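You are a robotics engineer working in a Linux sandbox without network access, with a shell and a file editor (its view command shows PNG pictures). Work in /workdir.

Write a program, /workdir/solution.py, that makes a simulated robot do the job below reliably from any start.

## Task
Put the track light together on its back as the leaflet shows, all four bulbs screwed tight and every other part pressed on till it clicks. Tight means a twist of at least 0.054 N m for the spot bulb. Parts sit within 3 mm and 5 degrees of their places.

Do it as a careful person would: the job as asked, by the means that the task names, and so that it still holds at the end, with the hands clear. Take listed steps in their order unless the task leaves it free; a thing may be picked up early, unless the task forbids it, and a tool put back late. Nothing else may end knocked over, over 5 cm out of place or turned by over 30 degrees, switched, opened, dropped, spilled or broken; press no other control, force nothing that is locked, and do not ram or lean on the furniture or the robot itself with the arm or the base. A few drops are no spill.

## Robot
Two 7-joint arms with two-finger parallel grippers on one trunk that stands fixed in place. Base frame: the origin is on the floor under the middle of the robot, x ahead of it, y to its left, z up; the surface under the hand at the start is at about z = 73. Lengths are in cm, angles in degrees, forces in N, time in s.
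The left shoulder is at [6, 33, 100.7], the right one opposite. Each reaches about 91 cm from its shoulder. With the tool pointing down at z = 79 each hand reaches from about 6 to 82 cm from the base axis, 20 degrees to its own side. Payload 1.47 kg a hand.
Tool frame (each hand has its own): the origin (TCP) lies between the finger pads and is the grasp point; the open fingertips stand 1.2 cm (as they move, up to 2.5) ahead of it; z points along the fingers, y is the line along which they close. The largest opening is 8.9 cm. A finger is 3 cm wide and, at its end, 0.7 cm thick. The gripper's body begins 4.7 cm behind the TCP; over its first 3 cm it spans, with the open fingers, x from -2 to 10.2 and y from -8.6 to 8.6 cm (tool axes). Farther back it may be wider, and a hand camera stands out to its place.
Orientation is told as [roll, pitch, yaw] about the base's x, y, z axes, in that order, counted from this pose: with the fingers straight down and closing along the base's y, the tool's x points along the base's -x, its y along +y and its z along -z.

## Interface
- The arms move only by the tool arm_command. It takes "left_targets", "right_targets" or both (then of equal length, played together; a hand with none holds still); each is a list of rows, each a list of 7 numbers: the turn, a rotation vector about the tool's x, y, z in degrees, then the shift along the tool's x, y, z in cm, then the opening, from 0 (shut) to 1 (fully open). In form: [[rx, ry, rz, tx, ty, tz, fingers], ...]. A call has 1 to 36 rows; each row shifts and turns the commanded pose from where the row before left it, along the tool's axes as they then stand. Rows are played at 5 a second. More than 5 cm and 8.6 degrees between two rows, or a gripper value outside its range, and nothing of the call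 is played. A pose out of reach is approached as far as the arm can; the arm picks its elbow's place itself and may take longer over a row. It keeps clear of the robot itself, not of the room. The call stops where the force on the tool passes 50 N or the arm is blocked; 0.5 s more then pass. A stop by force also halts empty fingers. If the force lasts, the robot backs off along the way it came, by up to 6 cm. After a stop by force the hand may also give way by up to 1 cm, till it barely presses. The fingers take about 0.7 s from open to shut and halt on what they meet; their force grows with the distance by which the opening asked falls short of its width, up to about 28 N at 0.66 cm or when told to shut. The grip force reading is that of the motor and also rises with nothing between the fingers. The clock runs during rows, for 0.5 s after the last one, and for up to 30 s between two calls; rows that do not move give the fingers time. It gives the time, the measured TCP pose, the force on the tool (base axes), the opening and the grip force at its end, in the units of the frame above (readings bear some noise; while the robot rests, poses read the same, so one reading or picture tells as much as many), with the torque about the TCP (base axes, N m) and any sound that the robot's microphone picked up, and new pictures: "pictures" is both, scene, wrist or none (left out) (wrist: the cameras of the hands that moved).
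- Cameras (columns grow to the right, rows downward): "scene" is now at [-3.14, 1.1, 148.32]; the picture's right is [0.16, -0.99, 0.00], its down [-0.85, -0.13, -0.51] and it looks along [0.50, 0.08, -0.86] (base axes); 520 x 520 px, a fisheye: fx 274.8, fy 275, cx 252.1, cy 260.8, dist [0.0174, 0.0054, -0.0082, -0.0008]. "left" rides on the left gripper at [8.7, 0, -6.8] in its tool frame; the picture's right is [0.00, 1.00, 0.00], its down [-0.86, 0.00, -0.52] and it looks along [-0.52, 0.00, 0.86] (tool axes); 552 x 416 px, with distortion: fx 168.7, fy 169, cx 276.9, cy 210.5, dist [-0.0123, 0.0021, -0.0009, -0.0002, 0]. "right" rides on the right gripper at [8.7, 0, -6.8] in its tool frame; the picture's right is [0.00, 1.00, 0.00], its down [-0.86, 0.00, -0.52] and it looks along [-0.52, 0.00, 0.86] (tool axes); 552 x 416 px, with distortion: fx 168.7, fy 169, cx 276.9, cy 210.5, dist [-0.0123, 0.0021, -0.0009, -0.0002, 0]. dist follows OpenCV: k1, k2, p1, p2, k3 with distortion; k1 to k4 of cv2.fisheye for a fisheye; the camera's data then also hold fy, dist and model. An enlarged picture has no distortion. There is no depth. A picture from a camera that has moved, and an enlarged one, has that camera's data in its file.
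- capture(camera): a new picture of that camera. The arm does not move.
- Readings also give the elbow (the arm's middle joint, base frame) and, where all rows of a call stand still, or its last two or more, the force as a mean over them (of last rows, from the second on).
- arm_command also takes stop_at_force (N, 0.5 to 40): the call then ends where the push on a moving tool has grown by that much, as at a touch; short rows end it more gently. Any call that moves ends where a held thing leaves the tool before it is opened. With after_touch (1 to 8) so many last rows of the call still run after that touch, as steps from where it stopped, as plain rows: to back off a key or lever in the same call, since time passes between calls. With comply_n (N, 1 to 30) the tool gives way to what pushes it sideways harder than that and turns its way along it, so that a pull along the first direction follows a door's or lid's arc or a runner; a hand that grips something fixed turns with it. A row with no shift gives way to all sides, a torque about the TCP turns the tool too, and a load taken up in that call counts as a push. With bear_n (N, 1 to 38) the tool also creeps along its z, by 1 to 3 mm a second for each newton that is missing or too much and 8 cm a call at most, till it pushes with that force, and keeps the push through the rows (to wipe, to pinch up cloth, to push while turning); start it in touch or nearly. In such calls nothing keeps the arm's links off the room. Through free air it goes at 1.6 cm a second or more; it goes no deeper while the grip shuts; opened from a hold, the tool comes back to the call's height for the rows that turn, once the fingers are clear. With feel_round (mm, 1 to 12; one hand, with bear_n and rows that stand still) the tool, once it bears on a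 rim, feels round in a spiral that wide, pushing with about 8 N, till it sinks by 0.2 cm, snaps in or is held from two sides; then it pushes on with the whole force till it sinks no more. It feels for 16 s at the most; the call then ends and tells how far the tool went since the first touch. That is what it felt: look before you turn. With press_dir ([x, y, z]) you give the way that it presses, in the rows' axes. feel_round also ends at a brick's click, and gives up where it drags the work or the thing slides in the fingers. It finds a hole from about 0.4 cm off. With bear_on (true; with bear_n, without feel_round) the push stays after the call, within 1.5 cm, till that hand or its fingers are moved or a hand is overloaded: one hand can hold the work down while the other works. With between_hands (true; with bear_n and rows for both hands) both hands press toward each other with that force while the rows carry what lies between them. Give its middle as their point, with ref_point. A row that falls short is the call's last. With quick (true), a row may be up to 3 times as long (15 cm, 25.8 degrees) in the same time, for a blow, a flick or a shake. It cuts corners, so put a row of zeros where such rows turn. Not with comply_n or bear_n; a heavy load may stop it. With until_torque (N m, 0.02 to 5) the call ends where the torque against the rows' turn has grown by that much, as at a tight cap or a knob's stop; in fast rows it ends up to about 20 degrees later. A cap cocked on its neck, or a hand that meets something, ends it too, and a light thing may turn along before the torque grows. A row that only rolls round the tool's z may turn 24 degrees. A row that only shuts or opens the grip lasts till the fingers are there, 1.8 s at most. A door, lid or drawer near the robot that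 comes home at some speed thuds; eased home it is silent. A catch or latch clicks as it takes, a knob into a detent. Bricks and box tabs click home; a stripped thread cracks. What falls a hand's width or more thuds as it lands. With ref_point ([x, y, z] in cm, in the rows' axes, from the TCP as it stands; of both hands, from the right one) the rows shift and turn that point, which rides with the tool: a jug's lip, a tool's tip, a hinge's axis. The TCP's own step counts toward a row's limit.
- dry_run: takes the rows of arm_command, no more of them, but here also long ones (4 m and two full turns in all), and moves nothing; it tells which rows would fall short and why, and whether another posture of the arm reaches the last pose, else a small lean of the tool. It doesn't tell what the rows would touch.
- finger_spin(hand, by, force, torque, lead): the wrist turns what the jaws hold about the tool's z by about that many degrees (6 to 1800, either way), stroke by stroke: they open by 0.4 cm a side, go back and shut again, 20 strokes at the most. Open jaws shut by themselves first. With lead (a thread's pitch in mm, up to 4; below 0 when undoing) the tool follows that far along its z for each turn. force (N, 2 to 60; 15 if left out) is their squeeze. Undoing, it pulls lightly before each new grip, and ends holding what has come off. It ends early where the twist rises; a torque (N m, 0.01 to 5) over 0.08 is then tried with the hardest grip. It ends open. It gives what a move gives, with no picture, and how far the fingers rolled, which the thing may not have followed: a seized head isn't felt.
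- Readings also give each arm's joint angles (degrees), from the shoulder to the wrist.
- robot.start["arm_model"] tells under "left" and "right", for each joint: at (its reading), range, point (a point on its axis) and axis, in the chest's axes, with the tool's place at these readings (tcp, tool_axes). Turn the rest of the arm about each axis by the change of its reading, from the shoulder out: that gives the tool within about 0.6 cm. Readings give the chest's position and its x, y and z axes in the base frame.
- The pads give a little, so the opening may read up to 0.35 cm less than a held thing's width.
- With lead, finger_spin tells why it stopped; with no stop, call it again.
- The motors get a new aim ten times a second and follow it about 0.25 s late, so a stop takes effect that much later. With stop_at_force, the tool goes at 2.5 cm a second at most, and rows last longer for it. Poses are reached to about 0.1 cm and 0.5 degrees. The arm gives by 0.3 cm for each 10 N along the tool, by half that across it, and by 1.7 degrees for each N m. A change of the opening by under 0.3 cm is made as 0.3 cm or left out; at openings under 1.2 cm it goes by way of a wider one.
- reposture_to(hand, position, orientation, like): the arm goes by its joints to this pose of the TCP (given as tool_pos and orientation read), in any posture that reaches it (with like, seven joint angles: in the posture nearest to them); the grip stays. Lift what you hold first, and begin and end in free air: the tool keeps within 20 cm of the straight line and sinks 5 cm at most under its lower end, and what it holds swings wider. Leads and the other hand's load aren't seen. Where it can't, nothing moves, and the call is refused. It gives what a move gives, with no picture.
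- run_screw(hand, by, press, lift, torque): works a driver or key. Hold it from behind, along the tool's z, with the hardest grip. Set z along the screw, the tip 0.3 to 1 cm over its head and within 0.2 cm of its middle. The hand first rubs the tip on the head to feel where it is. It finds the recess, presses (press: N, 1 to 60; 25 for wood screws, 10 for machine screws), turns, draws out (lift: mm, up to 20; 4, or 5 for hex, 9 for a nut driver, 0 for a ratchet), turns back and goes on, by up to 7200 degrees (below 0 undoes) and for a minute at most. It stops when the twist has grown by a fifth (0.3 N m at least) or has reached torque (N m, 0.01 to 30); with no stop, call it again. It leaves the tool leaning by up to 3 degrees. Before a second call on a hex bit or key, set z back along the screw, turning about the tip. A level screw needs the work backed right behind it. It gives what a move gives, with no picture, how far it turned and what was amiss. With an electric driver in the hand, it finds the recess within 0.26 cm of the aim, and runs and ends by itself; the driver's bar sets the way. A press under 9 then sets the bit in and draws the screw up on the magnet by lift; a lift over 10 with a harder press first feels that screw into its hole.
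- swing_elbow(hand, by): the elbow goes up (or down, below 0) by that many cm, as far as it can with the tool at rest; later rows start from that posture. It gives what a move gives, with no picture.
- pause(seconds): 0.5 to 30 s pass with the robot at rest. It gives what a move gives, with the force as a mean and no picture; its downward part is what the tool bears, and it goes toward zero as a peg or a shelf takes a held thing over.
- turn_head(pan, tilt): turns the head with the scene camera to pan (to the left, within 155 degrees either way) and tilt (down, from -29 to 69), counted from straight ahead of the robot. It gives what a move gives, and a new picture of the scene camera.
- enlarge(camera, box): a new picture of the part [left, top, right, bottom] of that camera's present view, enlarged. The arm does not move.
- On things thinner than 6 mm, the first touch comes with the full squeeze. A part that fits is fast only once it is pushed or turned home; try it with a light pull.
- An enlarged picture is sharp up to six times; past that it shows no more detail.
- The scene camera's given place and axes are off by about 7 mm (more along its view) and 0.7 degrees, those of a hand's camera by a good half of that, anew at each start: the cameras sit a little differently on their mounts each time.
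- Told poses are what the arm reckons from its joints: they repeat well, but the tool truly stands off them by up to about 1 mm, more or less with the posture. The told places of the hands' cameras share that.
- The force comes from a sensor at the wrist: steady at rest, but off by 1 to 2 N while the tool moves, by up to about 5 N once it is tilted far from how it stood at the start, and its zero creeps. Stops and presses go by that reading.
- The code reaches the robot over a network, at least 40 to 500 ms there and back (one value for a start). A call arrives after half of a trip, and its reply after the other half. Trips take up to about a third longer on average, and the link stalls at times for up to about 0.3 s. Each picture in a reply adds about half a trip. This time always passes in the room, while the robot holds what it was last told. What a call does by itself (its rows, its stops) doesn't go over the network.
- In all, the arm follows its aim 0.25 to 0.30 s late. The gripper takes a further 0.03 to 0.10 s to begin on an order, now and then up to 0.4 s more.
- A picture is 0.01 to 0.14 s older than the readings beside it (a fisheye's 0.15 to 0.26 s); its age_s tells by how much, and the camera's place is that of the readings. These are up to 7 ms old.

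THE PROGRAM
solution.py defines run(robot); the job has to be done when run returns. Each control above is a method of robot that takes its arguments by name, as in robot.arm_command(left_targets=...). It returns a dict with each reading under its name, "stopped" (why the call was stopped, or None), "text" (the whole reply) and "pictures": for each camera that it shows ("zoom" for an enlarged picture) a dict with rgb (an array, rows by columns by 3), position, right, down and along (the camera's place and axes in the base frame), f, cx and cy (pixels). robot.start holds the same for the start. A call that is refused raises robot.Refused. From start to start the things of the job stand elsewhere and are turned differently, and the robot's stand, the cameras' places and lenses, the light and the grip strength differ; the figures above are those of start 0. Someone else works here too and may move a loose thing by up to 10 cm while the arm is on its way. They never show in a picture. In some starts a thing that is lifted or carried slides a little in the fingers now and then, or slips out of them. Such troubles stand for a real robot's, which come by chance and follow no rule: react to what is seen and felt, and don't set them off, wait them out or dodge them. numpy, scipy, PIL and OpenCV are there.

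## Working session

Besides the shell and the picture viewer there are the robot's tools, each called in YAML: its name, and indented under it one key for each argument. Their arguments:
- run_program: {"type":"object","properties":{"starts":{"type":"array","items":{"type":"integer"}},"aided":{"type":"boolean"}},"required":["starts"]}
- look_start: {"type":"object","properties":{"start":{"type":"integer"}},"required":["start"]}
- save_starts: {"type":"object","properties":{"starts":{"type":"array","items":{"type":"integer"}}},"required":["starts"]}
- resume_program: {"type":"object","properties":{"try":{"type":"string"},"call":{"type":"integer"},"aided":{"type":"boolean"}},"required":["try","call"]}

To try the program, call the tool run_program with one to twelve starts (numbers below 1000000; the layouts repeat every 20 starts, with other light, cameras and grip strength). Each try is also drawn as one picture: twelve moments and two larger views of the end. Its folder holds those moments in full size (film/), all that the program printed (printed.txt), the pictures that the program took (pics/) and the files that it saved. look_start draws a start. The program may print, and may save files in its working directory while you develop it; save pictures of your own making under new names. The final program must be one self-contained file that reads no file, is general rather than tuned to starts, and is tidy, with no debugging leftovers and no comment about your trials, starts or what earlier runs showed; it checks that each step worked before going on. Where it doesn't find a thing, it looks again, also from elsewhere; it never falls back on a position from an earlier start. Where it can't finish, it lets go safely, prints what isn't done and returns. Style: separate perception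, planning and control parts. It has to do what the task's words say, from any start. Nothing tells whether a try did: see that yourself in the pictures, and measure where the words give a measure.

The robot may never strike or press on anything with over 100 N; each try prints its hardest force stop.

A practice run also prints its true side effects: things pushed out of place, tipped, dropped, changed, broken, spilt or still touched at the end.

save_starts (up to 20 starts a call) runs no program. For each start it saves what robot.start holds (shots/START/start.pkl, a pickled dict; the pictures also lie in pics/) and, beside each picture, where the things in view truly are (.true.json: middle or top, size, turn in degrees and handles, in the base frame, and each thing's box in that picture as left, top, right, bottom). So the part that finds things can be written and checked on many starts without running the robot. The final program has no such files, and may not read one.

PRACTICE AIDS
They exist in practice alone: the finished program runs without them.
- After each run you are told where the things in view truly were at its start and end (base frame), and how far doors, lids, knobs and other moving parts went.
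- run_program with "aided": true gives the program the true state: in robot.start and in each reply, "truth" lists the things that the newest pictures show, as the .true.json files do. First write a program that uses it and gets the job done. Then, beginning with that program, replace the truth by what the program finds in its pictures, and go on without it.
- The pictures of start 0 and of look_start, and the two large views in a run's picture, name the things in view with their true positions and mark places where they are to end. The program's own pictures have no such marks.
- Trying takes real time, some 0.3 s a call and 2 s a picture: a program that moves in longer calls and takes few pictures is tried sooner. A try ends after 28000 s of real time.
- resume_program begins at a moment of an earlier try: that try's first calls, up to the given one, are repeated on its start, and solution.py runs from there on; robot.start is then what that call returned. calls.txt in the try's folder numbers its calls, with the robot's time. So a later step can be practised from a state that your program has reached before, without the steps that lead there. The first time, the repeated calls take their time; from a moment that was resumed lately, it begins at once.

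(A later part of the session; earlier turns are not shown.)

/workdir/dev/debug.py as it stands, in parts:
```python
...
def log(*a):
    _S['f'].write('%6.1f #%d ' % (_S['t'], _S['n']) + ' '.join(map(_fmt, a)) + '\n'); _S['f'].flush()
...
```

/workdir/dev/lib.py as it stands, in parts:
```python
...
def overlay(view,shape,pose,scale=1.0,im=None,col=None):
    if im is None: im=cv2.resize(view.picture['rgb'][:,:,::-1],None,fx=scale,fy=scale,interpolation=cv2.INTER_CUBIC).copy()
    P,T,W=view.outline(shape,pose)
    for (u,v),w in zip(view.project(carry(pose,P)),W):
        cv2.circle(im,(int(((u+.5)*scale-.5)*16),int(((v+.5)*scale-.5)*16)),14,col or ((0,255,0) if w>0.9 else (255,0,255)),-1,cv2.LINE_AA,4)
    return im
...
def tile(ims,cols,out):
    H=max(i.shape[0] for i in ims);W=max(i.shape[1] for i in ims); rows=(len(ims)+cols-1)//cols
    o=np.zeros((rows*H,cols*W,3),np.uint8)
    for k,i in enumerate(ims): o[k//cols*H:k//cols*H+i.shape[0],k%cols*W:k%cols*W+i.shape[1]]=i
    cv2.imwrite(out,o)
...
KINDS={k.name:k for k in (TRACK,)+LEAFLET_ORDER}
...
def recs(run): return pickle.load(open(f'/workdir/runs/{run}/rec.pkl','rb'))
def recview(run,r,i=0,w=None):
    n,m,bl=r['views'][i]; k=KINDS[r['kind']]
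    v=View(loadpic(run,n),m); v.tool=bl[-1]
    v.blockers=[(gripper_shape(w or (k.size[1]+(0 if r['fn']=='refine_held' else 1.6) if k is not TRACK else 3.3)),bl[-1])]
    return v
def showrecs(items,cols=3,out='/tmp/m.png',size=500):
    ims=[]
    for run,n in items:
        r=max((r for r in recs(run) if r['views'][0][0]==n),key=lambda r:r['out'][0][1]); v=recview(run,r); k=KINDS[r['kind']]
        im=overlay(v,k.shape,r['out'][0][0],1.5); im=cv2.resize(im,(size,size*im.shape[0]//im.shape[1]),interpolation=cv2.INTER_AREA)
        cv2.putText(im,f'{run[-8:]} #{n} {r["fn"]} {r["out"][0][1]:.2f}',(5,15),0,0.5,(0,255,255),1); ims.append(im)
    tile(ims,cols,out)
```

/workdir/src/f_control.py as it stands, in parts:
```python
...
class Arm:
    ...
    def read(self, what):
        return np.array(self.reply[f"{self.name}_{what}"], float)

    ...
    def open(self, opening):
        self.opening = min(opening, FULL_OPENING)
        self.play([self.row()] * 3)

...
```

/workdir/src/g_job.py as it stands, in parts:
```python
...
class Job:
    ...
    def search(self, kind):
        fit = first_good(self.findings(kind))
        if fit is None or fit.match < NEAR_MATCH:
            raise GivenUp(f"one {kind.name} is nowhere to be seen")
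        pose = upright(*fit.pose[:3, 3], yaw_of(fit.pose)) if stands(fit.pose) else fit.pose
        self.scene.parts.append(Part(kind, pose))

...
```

run_program:
  starts: [0,1,2,3,28,5,30,31,20,9,22,23]

```text
start 0: the program ran to its end; ended at 757 s after 295 calls; force stops 0; side effects: none; picture: runs/024_start0/film.png
truly, at the start (base frame, cm): end stop middle [70.8, 39.2, 76.2], turned -90.0 degrees; track adapter middle [54.5, 25.7, 78.8], turned -90.0 degrees; track adapter middle [54.5, -13.3, 78.8], turned -90.0 degrees; track adapter middle [54.5, -22.3, 78.8], turned -90.0 degrees; end stop middle [70.8, -35.8, 76.2], turned -90.0 degrees; lamp holder middle [45.5, 16.9, 77.2], turned -90.0 degrees; lamp holder middle [45.5, -4.1, 77.2], turned -90.0 degrees; power connector middle [63.0, 39.2, 76.2], turned -90.0 degrees; lamp holder middle [45.5, -13.5, 77.2], turned -90.0 degrees; spot bulb middle [45.5, 35.2, 78.3], turned -90.0 degrees; connector cover middle [63.5, -36.6, 76.9], turned -90.0 degrees; spot bulb middle [45.5, -22.8, 78.3], turned -90.0 degrees; spot bulb middle [45.5, -31.8, 78.3], turned -90.0 degrees; lamp shade middle [54.5, 35.2, 77.7], turned -90.0 degrees; track adapter middle [54.5, 16.7, 78.8], turned -90.0 degrees; lamp shade middle [54.5, -3.8, 77.7], turned -90.0 degrees
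truly, at the end (base frame, cm): end stop middle [60.3, -10.3, 76.2], turned 180.0 degrees; track adapter middle [54.5, 25.7, 78.8], turned -90.0 degrees; track adapter middle [54.5, -13.3, 78.8], turned -90.0 degrees; track adapter middle [54.5, -22.3, 78.8], turned -90.0 degrees; end stop middle [70.8, -35.8, 76.2], turned -90.0 degrees; lamp holder middle [45.5, 16.9, 77.2], turned -90.0 degrees; lamp holder middle [45.5, -4.1, 77.2], turned -90.0 degrees; power connector middle [63.0, 39.2, 76.2], turned -90.0 degrees; lamp holder middle [45.5, -13.5, 77.2], turned -90.0 degrees; spot bulb middle [45.5, 35.2, 78.3], turned -90.0 degrees; connector cover middle [63.5, -36.6, 76.9], turned -90.0 degrees; spot bulb middle [45.5, -22.8, 78.3], turned -90.0 degrees; spot bulb middle [45.5, -31.8, 78.3], turned -90.0 degrees; lamp shade middle [54.5, 35.2, 77.7], turned -90.0 degrees; track adapter middle [54.5, 16.7, 78.8], turned -90.0 degrees; lamp shade middle [54.5, -3.8, 77.7], turned -90.0 degrees
0 /workdir/runs/024_start0 end stop 1 p 62
127 dropped
127 part [70.77 39.28 76.12] [-0.00 0.00 1.00]
133 T it isn't where it was
665 part [68.10 43.33 76.15] [0.01 0.00 -1.00]
solution.py:1792: UserWarning: Gimbal lock detected. Setting third angle to zero since it is not possible to uniquely determine all angles.
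  out = f(s, *a, **k)
733 part [60.45 -10.60 76.23] [0.00 0.00 1.00]
753 OK
cpu 369 []

start 1: the program ran to its end; ended at 725 s after 265 calls; force stops 0; side effects: none; picture: runs/024_start1/film.png
truly, at the start (base frame, cm): end stop middle [70.8, 39.2, 76.2], turned -90.0 degrees; track adapter middle [54.5, 25.7, 78.8], turned -90.0 degrees; track adapter middle [54.5, -13.3, 78.8], turned -90.0 degrees; track adapter middle [54.5, -22.3, 78.8], turned -90.0 degrees; end stop middle [70.8, -35.8, 76.2], turned -90.0 degrees; lamp holder middle [45.5, 16.9, 77.2], turned -90.0 degrees; lamp holder middle [45.5, -4.1, 77.2], turned -90.0 degrees; power connector middle [63.0, 39.2, 76.2], turned -90.0 degrees; lamp holder middle [45.5, -13.5, 77.2], turned -90.0 degrees; spot bulb middle [45.5, 35.2, 78.3], turned -90.0 degrees; connector cover middle [63.5, -36.6, 76.9], turned -90.0 degrees; spot bulb middle [45.5, -22.8, 78.3], turned -90.0 degrees; spot bulb middle [45.5, -31.8, 78.3], turned -90.0 degrees; lamp shade middle [54.5, 35.2, 77.7], turned -90.0 degrees; track adapter middle [54.5, 16.7, 78.8], turned -90.0 degrees; lamp shade middle [54.5, -3.8, 77.7], turned -90.0 degrees
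truly, at the end (base frame, cm): end stop middle [70.8, 39.2, 76.2], turned -90.0 degrees; track adapter middle [54.5, 25.7, 78.8], turned -90.0 degrees; track adapter middle [54.5, -13.3, 78.8], turned -90.0 degrees; track adapter middle [54.5, -22.3, 78.8], turned -90.0 degrees; end stop middle [88.5, -36.0, 74.4], turned -90.0 degrees; lamp holder middle [45.5, 16.9, 77.2], turned -90.0 degrees; lamp holder middle [45.5, -4.1, 77.2], turned -90.0 degrees; power connector middle [63.0, 39.2, 76.2], turned -90.0 degrees; lamp holder middle [45.5, -13.5, 77.2], turned -90.0 degrees; spot bulb middle [45.5, 35.2, 78.3], turned -90.0 degrees; connector cover middle [63.5, -36.6, 76.9], turned -90.0 degrees; spot bulb middle [45.5, -22.8, 78.3], turned -90.0 degrees; spot bulb middle [45.5, -31.8, 78.3], turned -90.0 degrees; lamp shade middle [54.5, 35.2, 77.7], turned -90.0 degrees; track adapter middle [54.5, 16.7, 78.8], turned -90.0 degrees; lamp shade middle [54.5, -3.8, 77.7], turned -90.0 degrees
0 /workdir/runs/024_start1 end stop -1 r 60
130 dropped
130 part [70.84 -35.89 76.07] [-0.00 -0.00 1.00]
136 T it isn't where it was
725 Traceback (most recent call last):
  File "solution.py", line 1819, in run
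    try: _run(_Proxy(robot))
         ~~~~^^^^^^^^^^^^^^^
  File "solution.py", line 1851, in _run
    while scene.missing(kind): job.search(kind)
                               ~~~~~~~~~~^^^^^^
  File "solution.py", line 1792, in g
    out = f(s, *a, **k)
  File "solution.py", line 1415, in search
    raise GivenUp(f"one {kind.name} is nowhere to be seen")
<run_path>.GivenUp: one end stop is nowhere to be seen

cpu 377 []

start 2: the program ran to its end; ended at 172 s after 85 calls; force stops 0; side effects: none; picture: runs/024_start2/film.png
truly, at the start (base frame, cm): end stop middle [70.8, 39.2, 76.2], turned -90.0 degrees; track adapter middle [54.5, 25.7, 78.8], turned -90.0 degrees; track adapter middle [54.5, -13.3, 78.8], turned -90.0 degrees; track adapter middle [54.5, -22.3, 78.8], turned -90.0 degrees; end stop middle [70.8, -35.8, 76.2], turned -90.0 degrees; lamp holder middle [45.5, 16.9, 77.2], turned -90.0 degrees; lamp holder middle [45.5, -4.1, 77.2], turned -90.0 degrees; power connector middle [63.0, 39.2, 76.2], turned -90.0 degrees; lamp holder middle [45.5, -13.5, 77.2], turned -90.0 degrees; spot bulb middle [45.5, 35.2, 78.3], turned -90.0 degrees; connector cover middle [63.5, -36.6, 76.9], turned -90.0 degrees; spot bulb middle [45.5, -22.8, 78.3], turned -90.0 degrees; spot bulb middle [45.5, -31.8, 78.3], turned -90.0 degrees; lamp shade middle [54.5, 35.2, 77.7], turned -90.0 degrees; track adapter middle [54.5, 16.7, 78.8], turned -90.0 degrees; lamp shade middle [54.5, -3.8, 77.7], turned -90.0 degrees
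truly, at the end (base frame, cm): end stop middle [70.1, 39.2, 76.2], turned -89.0 degrees; track adapter middle [54.5, 25.7, 78.8], turned -90.0 degrees; track adapter middle [54.5, -13.3, 78.8], turned -90.0 degrees; track adapter middle [54.5, -22.3, 78.8], turned -90.0 degrees; end stop middle [70.8, -35.8, 76.2], turned -90.0 degrees; lamp holder middle [45.5, 16.9, 77.2], turned -90.0 degrees; lamp holder middle [45.5, -4.1, 77.2], turned -90.0 degrees; power connector middle [65.4, 39.4, 76.2], turned -89.0 degrees; lamp holder middle [45.5, -13.5, 77.2], turned -90.0 degrees; spot bulb middle [45.5, 35.2, 78.3], turned -90.0 degrees; connector cover middle [63.5, -36.6, 76.9], turned -90.0 degrees; spot bulb middle [45.5, -22.8, 78.3], turned -90.0 degrees; spot bulb middle [45.5, -31.8, 78.3], turned -90.0 degrees; lamp shade middle [54.5, 35.2, 77.7], turned -90.0 degrees; track adapter middle [54.5, 16.7, 78.8], turned -90.0 degrees; lamp shade middle [54.5, -3.8, 77.7], turned -90.0 degrees
0 /workdir/runs/024_start2 power connector 1 p 70
137 dropped
137 part [62.95 39.37 75.93] [0.00 0.00 1.00]
169 OK
cpu 27 []

start 3: the program ran to its end; ended at 1063 s after 327 calls; force stops 0; side effects: none; picture: runs/024_start3/film.png
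truly, at the start (base frame, cm): end stop middle [70.8, 39.2, 76.2], turned -90.0 degrees; track adapter middle [54.5, 25.7, 78.8], turned -90.0 degrees; track adapter middle [54.5, -13.3, 78.8], turned -90.0 degrees; track adapter middle [54.5, -22.3, 78.8], turned -90.0 degrees; end stop middle [70.8, -35.8, 76.2], turned -90.0 degrees; lamp holder middle [45.5, 16.9, 77.2], turned -90.0 degrees; lamp holder middle [45.5, -4.1, 77.2], turned -90.0 degrees; power connector middle [63.0, 39.2, 76.2], turned -90.0 degrees; lamp holder middle [45.5, -13.5, 77.2], turned -90.0 degrees; spot bulb middle [45.5, 35.2, 78.3], turned -90.0 degrees; connector cover middle [63.5, -36.6, 76.9], turned -90.0 degrees; spot bulb middle [45.5, -22.8, 78.3], turned -90.0 degrees; spot bulb middle [45.5, -31.8, 78.3], turned -90.0 degrees; lamp shade middle [54.5, 35.2, 77.7], turned -90.0 degrees; track adapter middle [54.5, 16.7, 78.8], turned -90.0 degrees; lamp shade middle [54.5, -3.8, 77.7], turned -90.0 degrees
truly, at the end (base frame, cm): end stop middle [70.8, 39.2, 76.2], turned -90.0 degrees; track adapter middle [54.5, 25.7, 78.8], turned -90.0 degrees; track adapter middle [54.5, -13.3, 78.8], turned -90.0 degrees; track adapter middle [54.5, -22.3, 78.8], turned -90.0 degrees; end stop middle [70.8, -35.8, 76.2], turned -90.0 degrees; lamp holder middle [45.5, 16.9, 77.2], turned -90.0 degrees; lamp holder middle [45.5, -4.1, 77.2], turned -90.0 degrees; power connector middle [60.5, -8.7, 76.2], turned 0.0 degrees; lamp holder middle [45.5, -13.5, 77.2], turned -90.0 degrees; spot bulb middle [45.5, 35.2, 78.3], turned -90.0 degrees; connector cover middle [63.5, -36.6, 76.9], turned -90.0 degrees; spot bulb middle [45.5, -22.8, 78.3], turned -90.0 degrees; spot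 bulb middle [45.5, -31.8, 78.3], turned -90.0 degrees; lamp shade middle [54.5, 35.2, 77.7], turned -90.0 degrees; track adapter middle [54.5, 16.7, 78.8], turned -90.0 degrees; lamp shade middle [54.5, -3.8, 77.7], turned -90.0 degrees
0 /workdir/runs/024_start3 power connector 1 r 60
155 dropped
155 part [63.02 39.35 76.04] [-0.00 0.00 1.00]
161 T it isn't where it was
907 part [67.09 39.33 76.28] [1.00 0.00 -0.00]
solution.py:1792: UserWarning: Gimbal lock detected. Setting third angle to zero since it is not possible to uniquely determine all angles.
  out = f(s, *a, **k)
1024 part [60.33 -8.61 76.17] [0.00 0.00 1.00]
1058 OK
cpu 488 []

start 28: the program ran to its end; ended at 2242 s after 528 calls; force stops 0; side effects: none; picture: runs/024_start28/film.png
truly, at the start (base frame, cm): end stop middle [70.8, 39.2, 76.2], turned -90.0 degrees; track adapter middle [54.5, 25.7, 78.8], turned -90.0 degrees; track adapter middle [54.5, -13.3, 78.8], turned -90.0 degrees; track adapter middle [54.5, -22.3, 78.8], turned -90.0 degrees; end stop middle [70.8, -35.8, 76.2], turned -90.0 degrees; lamp holder middle [45.5, 16.9, 77.2], turned -90.0 degrees; lamp holder middle [45.5, -4.1, 77.2], turned -90.0 degrees; power connector middle [63.0, 39.2, 76.2], turned -90.0 degrees; lamp holder middle [45.5, -13.5, 77.2], turned -90.0 degrees; spot bulb middle [45.5, 35.2, 78.3], turned -90.0 degrees; connector cover middle [63.5, -36.6, 76.9], turned -90.0 degrees; spot bulb middle [45.5, -22.8, 78.3], turned -90.0 degrees; spot bulb middle [45.5, -31.8, 78.3], turned -90.0 degrees; lamp shade middle [54.5, 35.2, 77.7], turned -90.0 degrees; track adapter middle [54.5, 16.7, 78.8], turned -90.0 degrees; lamp shade middle [54.5, -3.8, 77.7], turned -90.0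 degrees
truly, at the end (base frame, cm): end stop middle [70.8, 39.2, 76.2], turned -90.0 degrees; track adapter middle [54.5, 25.7, 78.8], turned -90.0 degrees; track adapter middle [54.5, -13.3, 78.8], turned -90.0 degrees; track adapter middle [54.5, -22.3, 78.8], turned -90.0 degrees; end stop middle [70.8, -35.8, 76.2], turned -90.0 degrees; lamp holder middle [45.5, 16.9, 77.2], turned -90.0 degrees; lamp holder middle [45.5, -4.1, 77.2], turned -90.0 degrees; power connector middle [63.0, 39.2, 76.2], turned -90.0 degrees; lamp holder middle [45.5, -13.5, 77.2], turned -90.0 degrees; spot bulb middle [45.5, 35.2, 78.3], turned -90.0 degrees; connector cover middle [63.2, -36.5, 77.6], turned -92.0 degrees; spot bulb middle [45.5, -22.8, 78.3], turned -90.0 degrees; spot bulb middle [45.5, -31.8, 78.3], turned -90.0 degrees; lamp shade middle [54.5, 35.2, 77.7], turned -90.0 degrees; track adapter middle [54.5, 16.7, 78.8], turned -90.0 degrees; lamp shade middle [54.5, -3.8, 77.7], turned -90.0 degrees
0 /workdir/runs/024_start28 cover -1 r 70
159 dropped
159 part [63.57 -36.62 76.75] [0.00 -0.00 1.00]
165 T it isn't where it was
1829 part [63.19 -36.62 77.43] [-1.00 0.04 -0.01]
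solution.py:1792: UserWarning: Gimbal lock detected. Setting third angle to zero since it is not possible to uniquely determine all angles.
  out = f(s, *a, **k)
1896 T the other hand doesn't get hold of it
1912 part [63.05 -36.73 77.44] [-1.00 0.04 -0.01]
1962 T the other hand doesn't get hold of it
1978 part [63.11 -36.70 77.51] [-1.00 0.03 -0.01]
2028 T the other hand doesn't get hold of it
2044 part [63.08 -36.68 77.46] [-1.00 0.04 -0.01]
2093 T the other hand doesn't get hold of it
2109 part [63.10 -36.66 77.46] [-1.00 0.03 -0.01]
2157 T the other hand doesn't get hold of it
2173 part [63.13 -36.67 77.46] [-1.00 0.03 -0.01]
2222 T the other hand doesn't get hold of it
cpu 1418 []

start 5: the program ran to its end; ended at 595 s after 219 calls; force stops 0; side effects: none; picture: runs/024_start5/film.png
truly, at the start (base frame, cm): end stop middle [70.8, 39.2, 76.2], turned -90.0 degrees; track adapter middle [54.5, 25.7, 78.8], turned -90.0 degrees; track adapter middle [54.5, -13.3, 78.8], turned -90.0 degrees; track adapter middle [54.5, -22.3, 78.8], turned -90.0 degrees; end stop middle [70.8, -35.8, 76.2], turned -90.0 degrees; lamp holder middle [45.5, 16.9, 77.2], turned -90.0 degrees; lamp holder middle [45.5, -4.1, 77.2], turned -90.0 degrees; power connector middle [63.0, 39.2, 76.2], turned -90.0 degrees; lamp holder middle [45.5, -13.5, 77.2], turned -90.0 degrees; spot bulb middle [45.5, 35.2, 78.3], turned -90.0 degrees; connector cover middle [63.5, -36.6, 76.9], turned -90.0 degrees; spot bulb middle [45.5, -22.8, 78.3], turned -90.0 degrees; spot bulb middle [45.5, -31.8, 78.3], turned -90.0 degrees; lamp shade middle [54.5, 35.2, 77.7], turned -90.0 degrees; track adapter middle [54.5, 16.7, 78.8], turned -90.0 degrees; lamp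 shade middle [54.5, -3.8, 77.7], turned -90.0 degrees
truly, at the end (base frame, cm): end stop middle [70.8, 39.2, 76.2], turned -90.0 degrees; track adapter middle [62.8, 27.5, 77.6], turned -103.0 degrees; track adapter middle [54.5, -13.3, 78.8], turned -90.0 degrees; track adapter middle [54.5, -22.3, 78.8], turned -90.0 degrees; end stop middle [70.8, -35.8, 76.2], turned -90.0 degrees; lamp holder middle [45.5, 16.9, 77.2], turned -90.0 degrees; lamp holder middle [45.5, -4.1, 77.2], turned -90.0 degrees; power connector middle [63.0, 39.2, 76.2], turned -90.0 degrees; lamp holder middle [45.5, -13.5, 77.2], turned -90.0 degrees; spot bulb middle [45.5, 35.2, 78.3], turned -90.0 degrees; connector cover middle [63.5, -36.6, 76.9], turned -90.0 degrees; spot bulb middle [45.5, -22.8, 78.3], turned -90.0 degrees; spot bulb middle [45.5, -31.8, 78.3], turned -90.0 degrees; lamp shade middle [54.5, 35.2, 77.7], turned -90.0 degrees; track adapter middle [54.5, 16.7, 78.8], turned -90.0 degrees; lamp shade middle [54.5, -3.8, 77.7], turned -90.0 degrees
0 /workdir/runs/024_start5 adapter 1 r 40
136 dropped
136 part [54.43 25.74 78.70] [0.00 -0.00 1.00]
139 T it isn't where it was
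181 part [62.72 27.29 77.49] [0.80 -0.20 0.57]
213 T it can't be gripped
254 part [62.78 27.51 77.48] [0.80 -0.19 0.57]
286 T it can't be gripped
327 part [62.78 27.51 77.47] [0.80 -0.19 0.57]
364 T it can't be gripped
405 part [62.79 27.51 77.46] [0.80 -0.19 0.57]
439 T it can't be gripped
480 part [62.76 27.52 77.47] [0.80 -0.19 0.57]
515 T it can't be gripped
556 part [62.78 27.50 77.50] [0.80 -0.19 0.57]
589 T it can't be gripped
cpu 314 []

start 30: the program ran to its end; ended at 1361 s after 261 calls; force stops 0; side effects: none; picture: runs/024_start30/film.png
truly, at the start (base frame, cm): end stop middle [70.8, 39.2, 76.2], turned -90.0 degrees; track adapter middle [54.5, 25.7, 78.8], turned -90.0 degrees; track adapter middle [54.5, -13.3, 78.8], turned -90.0 degrees; track adapter middle [54.5, -22.3, 78.8], turned -90.0 degrees; end stop middle [70.8, -35.8, 76.2], turned -90.0 degrees; lamp holder middle [45.5, 16.9, 77.2], turned -90.0 degrees; lamp holder middle [45.5, -4.1, 77.2], turned -90.0 degrees; power connector middle [63.0, 39.2, 76.2], turned -90.0 degrees; lamp holder middle [45.5, -13.5, 77.2], turned -90.0 degrees; spot bulb middle [45.5, 35.2, 78.3], turned -90.0 degrees; connector cover middle [63.5, -36.6, 76.9], turned -90.0 degrees; spot bulb middle [45.5, -22.8, 78.3], turned -90.0 degrees; spot bulb middle [45.5, -31.8, 78.3], turned -90.0 degrees; lamp shade middle [54.5, 35.2, 77.7], turned -90.0 degrees; track adapter middle [54.5, 16.7, 78.8], turned -90.0 degrees; lamp shade middle [54.5, -3.8, 77.7], turned -90.0 degrees
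truly, at the end (base frame, cm): end stop middle [70.8, 39.2, 76.2], turned -90.0 degrees; track adapter middle [54.5, 25.7, 78.8], turned -90.0 degrees; track adapter middle [54.5, -13.3, 78.8], turned -90.0 degrees; track adapter middle [60.5, -8.8, 78.8], turned 0.0 degrees; end stop middle [70.8, -35.8, 76.2], turned -90.0 degrees; lamp holder middle [45.5, 16.9, 77.2], turned -90.0 degrees; lamp holder middle [45.5, -4.1, 77.2], turned -90.0 degrees; power connector middle [63.0, 39.2, 76.2], turned -90.0 degrees; lamp holder middle [45.5, -13.5, 77.2], turned -90.0 degrees; spot bulb middle [45.5, 35.2, 78.3], turned -90.0 degrees; connector cover middle [63.5, -36.6, 76.9], turned -90.0 degrees; spot bulb middle [45.5, -22.8, 78.3], turned -90.0 degrees; spot bulb middle [45.5, -31.8, 78.3], turned -90.0 degrees; lamp shade middle [54.5, 35.2, 77.7], turned -90.0 degrees; track adapter middle [54.5, 16.7, 78.8], turned -90.0 degrees; lamp shade middle [54.5, -3.8, 77.7], turned -90.0 degrees
0 /workdir/runs/024_start30 adapter -1 p 60
125 dropped
125 part [54.35 -22.41 78.71] [-0.00 0.00 1.00]
129 T it isn't where it was
1260 part [59.88 -22.66 76.43] [0.64 -0.71 -0.29]
1330 part [60.34 -8.64 78.81] [0.00 0.00 1.00]
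1358 OK
cpu 1253 []

start 31: the program ran to its end; ended at 345 s after 139 calls; force stops 0; side effects: none; picture: runs/024_start31/film.png
truly, at the start (base frame, cm): end stop middle [70.8, 39.2, 76.2], turned -90.0 degrees; track adapter middle [54.5, 25.7, 78.8], turned -90.0 degrees; track adapter middle [54.5, -13.3, 78.8], turned -90.0 degrees; track adapter middle [54.5, -22.3, 78.8], turned -90.0 degrees; end stop middle [70.8, -35.8, 76.2], turned -90.0 degrees; lamp holder middle [45.5, 16.9, 77.2], turned -90.0 degrees; lamp holder middle [45.5, -4.1, 77.2], turned -90.0 degrees; power connector middle [63.0, 39.2, 76.2], turned -90.0 degrees; lamp holder middle [45.5, -13.5, 77.2], turned -90.0 degrees; spot bulb middle [45.5, 35.2, 78.3], turned -90.0 degrees; connector cover middle [63.5, -36.6, 76.9], turned -90.0 degrees; spot bulb middle [45.5, -22.8, 78.3], turned -90.0 degrees; spot bulb middle [45.5, -31.8, 78.3], turned -90.0 degrees; lamp shade middle [54.5, 35.2, 77.7], turned -90.0 degrees; track adapter middle [54.5, 16.7, 78.8], turned -90.0 degrees; lamp shade middle [54.5, -3.8, 77.7], turned -90.0 degrees
truly, at the end (base frame, cm): end stop middle [70.8, 39.2, 76.2], turned -90.0 degrees; track adapter middle [54.5, 25.7, 78.8], turned -90.0 degrees; track adapter middle [54.5, -13.3, 78.8], turned -90.0 degrees; track adapter middle [54.5, -22.3, 78.8], turned -90.0 degrees; end stop middle [70.8, -35.8, 76.2], turned -90.0 degrees; lamp holder middle [60.4, -8.7, 77.2], turned -126.0 degrees; lamp holder middle [45.5, -4.1, 77.2], turned -90.0 degrees; power connector middle [63.0, 39.2, 76.2], turned -90.0 degrees; lamp holder middle [45.5, -13.5, 77.2], turned -90.0 degrees; spot bulb middle [45.5,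 35.2, 78.3], turned -90.0 degrees; connector cover middle [63.5, -36.6, 76.9], turned -90.0 degrees; spot bulb middle [45.5, -22.8, 78.3], turned -90.0 degrees; spot bulb middle [45.5, -31.8, 78.3], turned -90.0 degrees; lamp shade middle [54.5, 35.2, 77.7], turned -90.0 degrees; track adapter middle [54.5, 16.7, 78.8], turned -90.0 degrees; lamp shade middle [54.5, -3.8, 77.7], turned -90.0 degrees
0 /workdir/runs/024_start31 holder 1 p 70
158 dropped
158 part [45.49 16.94 77.09] [0.00 -0.00 1.00]
163 T it isn't where it was
189 part [48.15 16.53 77.51] [0.02 1.00 -0.00]
solution.py:1792: UserWarning: Gimbal lock detected. Setting third angle to zero since it is not possible to uniquely determine all angles.
  out = f(s, *a, **k)
306 part [60.33 -8.68 77.18] [0.00 0.00 1.00]
341 OK
cpu 49 []

start 20: the program ran to its end; ended at 852 s after 257 calls; force stops 0; side effects: none; picture: runs/024_start20/film.png
truly, at the start (base frame, cm): end stop middle [70.8, 39.2, 76.2], turned -90.0 degrees; track adapter middle [54.5, 25.7, 78.8], turned -90.0 degrees; track adapter middle [54.5, -13.3, 78.8], turned -90.0 degrees; track adapter middle [54.5, -22.3, 78.8], turned -90.0 degrees; end stop middle [70.8, -35.8, 76.2], turned -90.0 degrees; lamp holder middle [45.5, 16.9, 77.2], turned -90.0 degrees; lamp holder middle [45.5, -4.1, 77.2], turned -90.0 degrees; power connector middle [63.0, 39.2, 76.2], turned -90.0 degrees; lamp holder middle [45.5, -13.5, 77.2], turned -90.0 degrees; spot bulb middle [45.5, 35.2, 78.3], turned -90.0 degrees; connector cover middle [63.5, -36.6, 76.9], turned -90.0 degrees; spot bulb middle [45.5, -22.8, 78.3], turned -90.0 degrees; spot bulb middle [45.5, -31.8, 78.3], turned -90.0 degrees; lamp shade middle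 [54.5, 35.2, 77.7], turned -90.0 degrees; track adapter middle [54.5, 16.7, 78.8], turned -90.0 degrees; lamp shade middle [54.5, -3.8, 77.7], turned -90.0 degrees
truly, at the end (base frame, cm): end stop middle [70.8, 39.2, 76.2], turned -90.0 degrees; track adapter middle [54.5, 25.7, 78.8], turned -90.0 degrees; track adapter middle [54.5, -13.3, 78.8], turned -90.0 degrees; track adapter middle [54.5, -22.3, 78.8], turned -90.0 degrees; end stop middle [70.8, -35.8, 76.2], turned -90.0 degrees; lamp holder middle [45.5, 16.9, 77.2], turned -90.0 degrees; lamp holder middle [45.5, -4.1, 77.2], turned -90.0 degrees; power connector middle [63.0, 39.2, 76.2], turned -90.0 degrees; lamp holder middle [45.5, -13.4, 77.2], turned -91.0 degrees; spot bulb middle [45.5, 35.2, 78.3], turned -90.0 degrees; connector cover middle [63.5, -36.6, 76.9], turned -90.0 degrees; spot bulb middle [43.4, -18.0, 76.7], turned -66.0 degrees; spot bulb middle [45.5, -31.8, 78.3], turned -90.0 degrees; lamp shade middle [54.5, 35.2, 77.7], turned -90.0 degrees; track adapter middle [54.5, 16.7, 78.8], turned -90.0 degrees; lamp shade middle [54.5, -3.8, 77.7], turned -90.0 degrees
0 /workdir/runs/024_start20 bulb -1 p 50
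123 dropped
123 part [45.47 -22.77 78.31] [-0.00 0.00 1.00]
129 T it isn't where it was
852 Traceback (most recent call last):
  File "solution.py", line 1819, in run
    try: _run(_Proxy(robot))
         ~~~~^^^^^^^^^^^^^^^
  File "solution.py", line 1851, in _run
    while scene.missing(kind): job.search(kind)
                               ~~~~~~~~~~^^^^^^
  File "solution.py", line 1792, in g
    out = f(s, *a, **k)
  File "solution.py", line 1415, in search
    raise GivenUp(f"one {kind.name} is nowhere to be seen")
<run_path>.GivenUp: one bulb is nowhere to be seen

cpu 563 []

start 9: the program ran to its end; ended at 297 s after 139 calls; force stops 0; side effects: none; picture: runs/024_start9/film.png
truly, at the start (base frame, cm): end stop middle [70.8, 39.2, 76.2], turned -90.0 degrees; track adapter middle [54.5, 25.7, 78.8], turned -90.0 degrees; track adapter middle [54.5, -13.3, 78.8], turned -90.0 degrees; track adapter middle [54.5, -22.3, 78.8], turned -90.0 degrees; end stop middle [70.8, -35.8, 76.2], turned -90.0 degrees; lamp holder middle [45.5, 16.9, 77.2], turned -90.0 degrees; lamp holder middle [45.5, -4.1, 77.2], turned -90.0 degrees; power connector middle [63.0, 39.2, 76.2], turned -90.0 degrees; lamp holder middle [45.5, -13.5, 77.2], turned -90.0 degrees; spot bulb middle [45.5, 35.2, 78.3], turned -90.0 degrees; connector cover middle [63.5, -36.6, 76.9], turned -90.0 degrees; spot bulb middle [45.5, -22.8, 78.3], turned -90.0 degrees; spot bulb middle [45.5, -31.8, 78.3], turned -90.0 degrees; lamp shade middle [54.5, 35.2, 77.7], turned -90.0 degrees; track adapter middle [54.5, 16.7, 78.8], turned -90.0 degrees; lamp shade middle [54.5, -3.8, 77.7], turned -90.0 degrees
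truly, at the end (base frame, cm): end stop middle [70.8, 39.2, 76.2], turned -90.0 degrees; track adapter middle [54.5, 25.7, 78.8], turned -90.0 degrees; track adapter middle [54.5, -13.3, 78.8], turned -90.0 degrees; track adapter middle [54.5, -22.3, 78.8], turned -90.0 degrees; end stop middle [70.8, -35.8, 76.2], turned -90.0 degrees; lamp holder middle [45.5, 16.9, 77.2], turned -90.0 degrees; lamp holder middle [45.5, -4.1, 77.2], turned -90.0 degrees; power connector middle [63.0, 39.2, 76.2], turned -90.0 degrees; lamp holder middle [45.5, -13.5, 77.2], turned -90.0 degrees; spot bulb middle [45.5, 35.2, 78.3], turned -90.0 degrees; connector cover middle [63.5, -36.6, 76.9], turned -90.0 degrees; spot bulb middle [45.5, -22.8, 78.3], turned -90.0 degrees; spot bulb middle [45.5, -31.8, 78.3], turned -90.0 degrees; lamp shade middle [54.5, 35.2, 77.7], turned -90.0 degrees; track adapter middle [54.5, 16.7, 78.8], turned -90.0 degrees; lamp shade middle [54.5, -3.8, 77.7], turned -90.0 degrees
0 /workdir/runs/024_start9 shade 1 p 60
133 dropped
133 part [54.50 7.40 77.55] [0.00 0.00 1.00]
138 T it isn't where it was
163 part [54.71 7.81 77.54] [0.03 1.00 -0.01]
solution.py:1792: UserWarning: Gimbal lock detected. Setting third angle to zero since it is not possible to uniquely determine all angles.
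  out = f(s, *a, **k)
264 part [60.43 -9.45 77.65] [0.00 0.00 1.00]
293 OK
cpu 51 []

start 22: the program ran to its end; ended at 766 s after 277 calls; force stops 0; side effects: none; picture: runs/024_start22/film.png
truly, at the start (base frame, cm): end stop middle [70.8, 39.2, 76.2], turned -90.0 degrees; track adapter middle [54.5, 25.7, 78.8], turned -90.0 degrees; track adapter middle [54.5, -13.3, 78.8], turned -90.0 degrees; track adapter middle [54.5, -22.3, 78.8], turned -90.0 degrees; end stop middle [70.8, -35.8, 76.2], turned -90.0 degrees; lamp holder middle [45.5, 16.9, 77.2], turned -90.0 degrees; lamp holder middle [45.5, -4.1, 77.2], turned -90.0 degrees; power connector middle [63.0, 39.2, 76.2], turned -90.0 degrees; lamp holder middle [45.5, -13.5, 77.2], turned -90.0 degrees; spot bulb middle [45.5, 35.2, 78.3], turned -90.0 degrees; connector cover middle [63.5, -36.6, 76.9], turned -90.0 degrees; spot bulb middle [45.5, -22.8, 78.3], turned -90.0 degrees; spot bulb middle [45.5, -31.8, 78.3], turned -90.0 degrees; lamp shade middle [54.5, 35.2, 77.7], turned -90.0 degrees; track adapter middle [54.5, 16.7, 78.8], turned -90.0 degrees; lamp shade middle [54.5, -3.8, 77.7], turned -90.0 degrees
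truly, at the end (base frame, cm): end stop middle [70.8, 39.2, 76.2], turned -90.0 degrees; track adapter middle [54.5, 25.7, 78.8], turned -90.0 degrees; track adapter middle [54.5, -13.3, 78.8], turned -90.0 degrees; track adapter middle [54.5, -22.3, 78.8], turned -90.0 degrees; end stop middle [70.1, -53.1, 74.4], turned 7.0 degrees; lamp holder middle [45.5, 16.9, 77.2], turned -90.0 degrees; lamp holder middle [45.5, -4.1, 77.2], turned -90.0 degrees; power connector middle [63.0, 39.2, 76.2], turned -90.0 degrees; lamp holder middle [45.5, -13.5, 77.2], turned -90.0 degrees; spot bulb middle [45.5, 35.2, 78.3], turned -90.0 degrees; connector cover middle [63.5, -36.6, 76.9], turned -90.0 degrees; spot bulb middle [45.5, -22.8, 78.3], turned -90.0 degrees; spot bulb middle [45.5, -31.8, 78.3], turned -90.0 degrees; lamp shade middle [54.5, 35.2, 77.7], turned -90.0 degrees; track adapter middle [54.5, 16.7, 78.8], turned -90.0 degrees; lamp shade middle [54.5, -3.8, 77.7], turned -90.0 degrees
0 /workdir/runs/024_start22 end stop -1 d 45
134 dropped
134 part [70.86 -35.88 76.09] [-0.00 -0.00 1.00]
140 T it isn't where it was
765 Traceback (most recent call last):
  File "solution.py", line 1819, in run
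    try: _run(_Proxy(robot))
         ~~~~^^^^^^^^^^^^^^^
  File "solution.py", line 1851, in _run
    while scene.missing(kind): job.search(kind)
                               ~~~~~~~~~~^^^^^^
  File "solution.py", line 1792, in g
    out = f(s, *a, **k)
  File "solution.py", line 1415, in search
    raise GivenUp(f"one {kind.name} is nowhere to be seen")
<run_path>.GivenUp: one end stop is nowhere to be seen

cpu 393 ['128:heard: thud']

start 23: the program ran to its end; ended at 117 s after 64 calls; force stops 0; side effects: tl cover is still touched; picture: runs/024_start23/film.png
truly, at the start (base frame, cm): end stop middle [70.8, 39.2, 76.2], turned -90.0 degrees; track adapter middle [54.5, 25.7, 78.8], turned -90.0 degrees; track adapter middle [54.5, -13.3, 78.8], turned -90.0 degrees; track adapter middle [54.5, -22.3, 78.8], turned -90.0 degrees; end stop middle [70.8, -35.8, 76.2], turned -90.0 degrees; lamp holder middle [45.5, 16.9, 77.2], turned -90.0 degrees; lamp holder middle [45.5, -4.1, 77.2], turned -90.0 degrees; power connector middle [63.0, 39.2, 76.2], turned -90.0 degrees; lamp holder middle [45.5, -13.5, 77.2], turned -90.0 degrees; spot bulb middle [45.5, 35.2, 78.3], turned -90.0 degrees; connector cover middle [63.5, -36.6, 76.9], turned -90.0 degrees; spot bulb middle [45.5, -22.8, 78.3], turned -90.0 degrees; spot bulb middle [45.5, -31.8, 78.3], turned -90.0 degrees; lamp shade middle [54.5, 35.2, 77.7], turned -90.0 degrees; track adapter middle [54.5, 16.7, 78.8], turned -90.0 degrees; lamp shade middle [54.5, -3.8, 77.7], turned -90.0 degrees
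truly, at the end (base frame, cm): end stop middle [70.8, 39.2, 76.2], turned -90.0 degrees; track adapter middle [54.5, 25.7, 78.8], turned -90.0 degrees; track adapter middle [54.5, -13.3, 78.8], turned -90.0 degrees; track adapter middle [54.5, -22.3, 78.8], turned -90.0 degrees; end stop middle [70.8, -35.8, 76.2], turned -90.0 degrees; lamp holder middle [45.5, 16.9, 77.2], turned -90.0 degrees; lamp holder middle [45.5, -4.1, 77.2], turned -90.0 degrees; power connector middle [63.0, 39.2, 76.2], turned -90.0 degrees; lamp holder middle [45.5, -13.5, 77.2], turned -90.0 degrees; spot bulb middle [45.5, 35.2, 78.3], turned -90.0 degrees; connector cover middle [63.8, -32.6, 91.2], turned -86.0 degrees; spot bulb middle [45.5, -22.8, 78.3], turned -90.0 degrees; spot bulb middle [45.5, -31.8, 78.3], turned -90.0 degrees; lamp shade middle [54.5, 35.2, 77.7], turned -90.0 degrees; track adapter middle [54.5, 16.7, 78.8], turned -90.0 degrees; lamp shade middle [54.5, -3.8, 77.7], turned -90.0 degrees
0 /workdir/runs/024_start23 cover -1 p 75
117 Traceback (most recent call last):
  File "solution.py", line 1819, in run
    try: _run(_Proxy(robot))
         ~~~~^^^^^^^^^^^^^^^
  File "solution.py", line 1842, in _run
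    arm.move(shift(z=12) @ tilted)
    ~~~~~~~~^^^^^^^^^^^^^^^^^^^^^^
  File "solution.py", line 1192, in move
    raise Trouble(stopped)
<run_path>.Trouble: stopped in row 10 (right hand): the arm was blocked; the commanded pose is now the measured one

cpu 24 ['117: 10 (right hand): the arm was blocked; th']
```

```bash
cd /workdir; python3 - <<'E'
import re
for s in (0,1,3,28,5,30,31,20,9,22):
    L=[l for l in open(f'runs/024_start{s}/log.txt') if 'find_anyhow' in l]
    out=[]
    for l in L:
        m=re.search(r'#(\d+) +find_anyhow [a-z ]+ \[(.*?)\] (\d) -> \(\(\[(.*?)\] \[(.*?)\] ([-\d.]+)',l)
        out.append((int(m[1]),m[3],m[2].split()[2],m[4],float(m[6])))
    print('==',s,len(out),'first:',out[:3])
    print('   close:',sorted([(o[4],o[3]) for o in out if o[1]=='1'],reverse=True)[:5])
E
```

```text
== 0 45 first: [(76, '3', '74.83', '68.35 43.98 75.25', 0.55), (80, '1', '74.83', '68.10 43.33 76.15', 0.63), (84, '3', '73.00', '67.93 43.74 74.29', 0.63)]
   close: [(0.63, '68.10 43.33 76.15'), (0.59, '68.11 43.37 74.92'), (0.48, '66.22 -28.28 74.53'), (0.45, '70.86 -35.76 75.93'), (0.34, '61.53 -2.96 76.39')]
== 1 48 first: [(75, '3', '74.76', '66.02 -30.32 76.25', 0.45), (79, '1', '74.76', '66.09 -28.20 76.25', 0.41), (83, '1', '74.76', '71.72 -40.66 75.81', 0.3)]
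   close: [(0.59, '61.55 -40.13 75.88'), (0.43, '66.37 -28.38 74.40'), (0.41, '66.09 -28.20 76.25'), (0.38, '82.62 -8.37 76.74'), (0.36, '33.57 29.15 76.43')]
== 3 48 first: [(76, '3', '74.80', '67.07 39.27 76.26', 0.51), (80, '1', '74.80', '67.09 39.33 76.28', 0.62), (84, '3', '73.00', '67.07 39.29 76.24', 0.49)]
   close: [(0.62, '67.09 39.33 76.28'), (0.39, '71.32 -36.33 75.36'), (0.37, '57.04 4.31 74.25'), (0.37, '42.79 -41.06 74.27'), (0.36, '44.35 -43.15 76.55')]
== 28 71 first: [(76, '3', '74.77', '63.18 -36.56 77.48', 0.69), (80, '1', '74.77', '63.19 -36.62 77.43', 0.61), (84, '3', '73.00', '63.26 -36.61 75.65', 0.5)]
   close: [(0.61, '63.19 -36.62 77.43'), (0.47, '70.64 11.40 74.18'), (0.46, '61.28 3.21 76.85'), (0.42, '62.40 -36.61 76.49'), (0.41, '62.79 -36.61 76.26')]
== 5 12 first: [(77, '3', '74.81', '62.73 27.29 77.46', 0.69), (81, '1', '74.81', '62.72 27.29 77.49', 0.74), (101, '3', '74.81', '62.78 27.50 77.52', 0.73)]
   close: [(0.76, '62.79 27.51 77.46'), (0.76, '62.78 27.51 77.47'), (0.75, '62.76 27.52 77.47'), (0.74, '62.78 27.51 77.48'), (0.74, '62.72 27.29 77.49')]
== 30 36 first: [(76, '3', '74.81', '59.90 -22.65 76.43', 0.68), (80, '1', '74.81', '59.88 -22.66 76.43', 0.63), (84, '3', '73.00', '54.40 -22.63 77.27', 0.23)]
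   close: [(0.63, '59.88 -22.66 76.43'), (0.26, '70.56 -38.63 75.76'), (0.21, '70.64 41.90 75.99'), (0.18, '59.17 -22.02 77.18')]
== 31 2 first: [(76, '3', '74.78', '48.15 16.51 77.49', 0.74), (80, '1', '74.78', '48.15 16.53 77.51', 0.65)]
   close: [(0.65, '48.15 16.53 77.51')]
== 20 46 first: [(75, '3', '74.80', '43.12 -18.18 76.41', 0.46), (79, '1', '74.80', '43.32 -18.02 76.45', 0.34), (83, '3', '73.00', '45.24 -22.86 76.35', 0.45)]
   close: [(0.34, '81.59 18.96 77.08'), (0.34, '43.32 -18.02 76.45'), (0.27, '68.56 -37.09 77.99'), (0.26, '68.71 -37.88 76.57'), (0.26, '42.93 -18.33 75.64')]
== 9 2 first: [(76, '3', '74.75', '54.72 7.79 77.50', 0.75), (80, '1', '74.75', '54.71 7.81 77.54', 0.77)]
   close: [(0.77, '54.71 7.81 77.54')]
== 22 51 first: [(75, '3', '74.82', '66.09 -28.99 76.17', 0.46), (79, '1', '74.82', '63.27 -33.82 76.28', 0.62), (83, '1', '74.82', '72.03 -40.57 76.10', 0.3)]
   close: [(0.62, '63.27 -33.82 76.28'), (0.56, '61.88 -41.26 74.08'), (0.46, '66.03 -28.27 74.86'), (0.35, '77.51 2.03 76.24'), (0.34, '77.71 18.90 76.27')]
```

```bash
cd /workdir && cat >> dev/lib.py <<'E'
def showall(items,cols=3,out='/tmp/m.png',size=500,raw=False):
    """items: (run, first view's call number); shows every view of the last record with that first view"""
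    ims=[]
    for run,n in items:
        r=[r for r in recs(run) if r['views'][0][0]==n][-1]; k=KINDS[r['kind']]
        for i in range(len(r['views'])):
            v=recview(run,r,i)
            for o in ([False,True] if raw else [True]):
                im=overlay(v,k.shape,r['out'][0][0],1.5) if o else v.picture['rgb'][:,:,::-1].copy(); im=cv2.resize(im,(size,size*im.shape[0]//im.shape[1]),interpolation=cv2.INTER_AREA)
                cv2.putText(im,f'{run[-8:]} #{r["views"][i][0]} {r["fn"]} {r["out"][0][1]:.2f}',(5,15),0,0.5,(0,255,255),1); ims.append(im)
    tile(ims,cols,out)
E
python3 - <<'E'
exec(open('/workdir/dev/lib.py').read())
print([(r['fn'],[v[0] for v in r['views']]) for r in recs('024_start20') if r['fn']=='find_anyhow'][:3])
n=[r['views'][0][0] for r in recs('024_start20') if r['fn']=='find_anyhow'][1]
showall([('024_start20',n)],2,size=700,raw=True)
E
grep -n -A14 "pass_over" runs/024_start28/log.txt | head -16 | cut -c1-330; grep -n -A16 "put_right" runs/024_start5/log.txt | head -20 | cut -c1-300
```

```text
[('find_anyhow', [73, 75]), ('find_anyhow', [77, 79]), ('find_anyhow', [81, 83])]
326:1860.6 #366 >>> pass_over -1
327-1863.1 #367    . r repo 0  (45.99 -14.01 103.73) (0.20 -1.00 -90.00) F (-0.10 -0.30 -0.40) T (0.01 -0.03 0.01) w 8.48 q (12 -7 12 112 0 74 -65)
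328-1866.8 #368    . l repo 0  (46.08 15.36 102.99) (-84.70 -89.80 -5.30) F (-0.10 -0.60 -0.80) T (-0.13 0.09 -0.05) w 8.87 q (-11 4 0 134 81 97 40)
329-1869.9 #369    . r arm_ 7  (45.98 -1.73 103.63) (0.00 -0.60 -90.00) F (-0.40 -0.80 -0.20) T (0.09 -0.08 0.01) w 8.48 q (19 6 20 98 -2 76 -50)
330-1872.3 #370    . l arm_ 7  (45.87 7.32 103.01) (-73.70 -90.00 -16.40) F (-0.30 -0.80 -0.30) T (-0.05 0.09 -0.03) w 8.87 q (-5 2 6 136 91 88 40)
331-1872.3 #372    refine_freely cover <45.98 1.92 102.99 y180.0 t0.0,-89.8> -> <46.06 1.88 103.01 y152.0 t0.0,-89.7> m=0.50 chg [0.09 -0.04 0.01] [0.06 -0.15 0.04] each (0.74 0.83)
332-1875.5 #373    . l arm_ 3  (46.15 4.94 103.00) (74.70 -89.70 -164.70) F (-0.20 -0.60 -0.60) T (-0.09 0.09 -0.04) w 8.87 q (-3 3 8 135 93 85 40)
333-1875.5 #375    refine_freely cover <46.06 1.88 103.01 y152.0 t0.0,-89.7> -> <46.06 1.90 102.98 y159.9 t-0.0,-89.7> m=0.49 chg [-0.00 0.02 -0.03] [0.01 0.05 -0.07] each (0.74 0.83)
334-1880.2 #376    . l arm_ 10 {'stop_at_force': 10} (46.01 1.41 102.97) (26.60 -89.40 -116.70) F (0.00 -0.70 -0.60) T (-0.08 0.09 -0.06) w 8.87 q (0 4 11 134 97 81 40)
335-1884.4 #377    . l arm_ 8  (46.02 1.48 103.01) (17.40 -89.70 -107.00) F (-0.10 -0.70 -0.40) T (-0.07 0.09 -0.05) w 0.00 q (0 3 11 134 98 81 40)
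336-1884.4 #377 >>> part_hands
337-1886.2 #378    . l arm_ 3  (46.02 1.48 103.01) (18.20 -89.70 -107.90) F (0.00 -0.70 -0.50) T (-0.07 0.08 -0.08) w 1.60 q (0 3 11 134 98 81 40)
338-1888.0 #379    . l arm_ 4  (46.03 8.51 103.02) (14.10 -89.60 -104.00) F (-0.20 -0.80 -0.70) T (-0.10 0.09 -0.02) w 1.60 q (-5 2 5 136 89 89 40)
339-1889.8 #380    . l arm_ 4  (46.03 18.49 103.09) (13.40 -89.60 -103.30) F (0.40 -0.80 -0.10) T (-0.03 0.09 -0.10) w 1.60 q (-13 5 -2 133 77 100 40)
340-1893.4 #381    . l repo 0  (43.02 30.04 104.96) (0.00 0.00 89.80) F (0.20 -0.60 -0.50) T (0.10 0.05 0.01) w 1.60 q (4 -21 0 124 0 76 -85)
--
108: 181.2 #81 >>> put_right adapter<59.53 28.07 75.21 y76.5 t53.0,-11.3>
109- 190.3 #82    . l arm_ 13  (62.51 27.30 86.68) (0.20 0.10 166.60) F (0.20 -1.00 0.10) T (0.15 0.02 0.02) w 6.32 q (28 27 -26 101 14 55 -17)
110- 192.8 #83    . l arm_ 5 {'stop_at_force': 10} (62.65 27.37 83.29) (0.00 -0.20 166.30) F (-0.30 -0.40 -0.30) T (0.08 -0.05 0.01) w 6.35 q (27 30 -25 102 16 51 -18)
111- 192.8 #84    find_again adapter -> <59.48 28.05 75.22 y76.4 t53.2,-11.2> m=0.83
112- 194.1 #85    . l arm_ 1  (62.57 27.23 83.29) (0.00 -0.10 166.30) F (0.20 -0.50 0.00) T (0.09 0.02 0.02) w 6.32 q (28 30 -25 102 16 51 -18)
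113- 197.0 #86    . l arm_ 12 {'stop_at_force': 10} (62.58 27.35 79.54) (-0.20 0.20 166.40) F (-1.30 -0.80 2.70) T (0.16 -0.04 0.05) w 6.35 q (26 33 -23 103 17 46 -19) stopped in row 11 (left hand): the force on the tool changed by as much as was asked; the commanded pose now lies on the row's line,
114- 197.0 #86 < straddle adapter<59.48 28.05 75.22 y76.4 t53.2,-11.2> grip<62.55 27.31 77.97 y166.4 t0.0,0.0> 5.60/6.30 -> False
115- 198.7 #87    . l arm_ 5  (62.51 27.30 83.24) (0.00 0.10 166.30) F (0.10 -0.70 -0.30) T (0.12 0.00 0.00) w 6.32 q (27 29 -24 103 15 50 -18)
116- 200.0 #88    . l arm_ 3 {'stop_at_force': 10} (62.51 27.30 83.23) (0.00 0.10 166.30) F (0.10 -0.60 -0.10) T (0.10 0.01 0.01) w 6.32 q (27 29 -24 103 15 50 -18)
117- 200.0 #89    find_again adapter -> <59.47 28.07 75.23 y76.5 t53.2,-11.1> m=0.83
118- 201.3 #90    . l arm_ 1  (62.57 27.34 83.20) (0.20 -0.30 166.90) F (0.10 -0.80 -0.20) T (0.13 0.01 0.00) w 6.32 q (27 30 -24 102 15 51 -17)
119- 204.2 #91    . l arm_ 12 {'stop_at_force': 10} (62.63 27.35 79.56) (0.00 -0.20 166.90) F (-0.60 -0.40 0.60) T (0.05 -0.04 0.02) w 6.35 q (25 33 -23 103 17 46 -18) stopped in row 11 (left hand): the force on the tool changed by as much as was asked; the commanded pose now lies on the row's line,
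120- 204.2 #91 < straddle adapter<59.47 28.07 75.23 y76.5 t53.2,-11.1> grip<62.54 27.33 77.98 y166.5 t0.0,0.0> 5.60/6.30 -> False
121- 205.9 #92    . l arm_ 5  (62.56 27.30 83.21) (0.00 -0.20 166.90) F (0.20 -0.20 0.30) T (0.05 0.01 0.01) w 6.35 q (26 29 -24 102 15 51 -17)
122- 207.1 #93    . l arm_ 3 {'stop_at_force': 10} (62.56 27.31 83.32) (0.00 -0.20 166.40) F (-0.30 -0.60 -0.20) T (0.10 -0.05 0.01) w 6.35 q (26 29 -24 102 14 51 -17)
123- 207.1 #94    find_again adapter -> <59.49 28.13 75.23 y76.7 t53.3,-10.9> m=0.83
124- 208.4 #95    . l arm_ 1  (62.53 27.44 83.30) (0.00 -0.20 166.40) F (-0.10 -0.30 -0.10) T (0.06 -0.01 0.01) w 6.32 q (26 29 -24 102 14 51 -17)
--
137: 253.5 #105 >>> put_right adapter<59.57 28.27 75.20 y76.8 t53.2,-11.0>
138- 263.8 #106    . l arm_ 13  (62.70 27.51 86.71) (0.00 0.00 166.50) F (0.50 -0.30 0.20) T (0.06 0.07 0.01) w 7.24 q (30 27 -28 100 15 55 -18)
```

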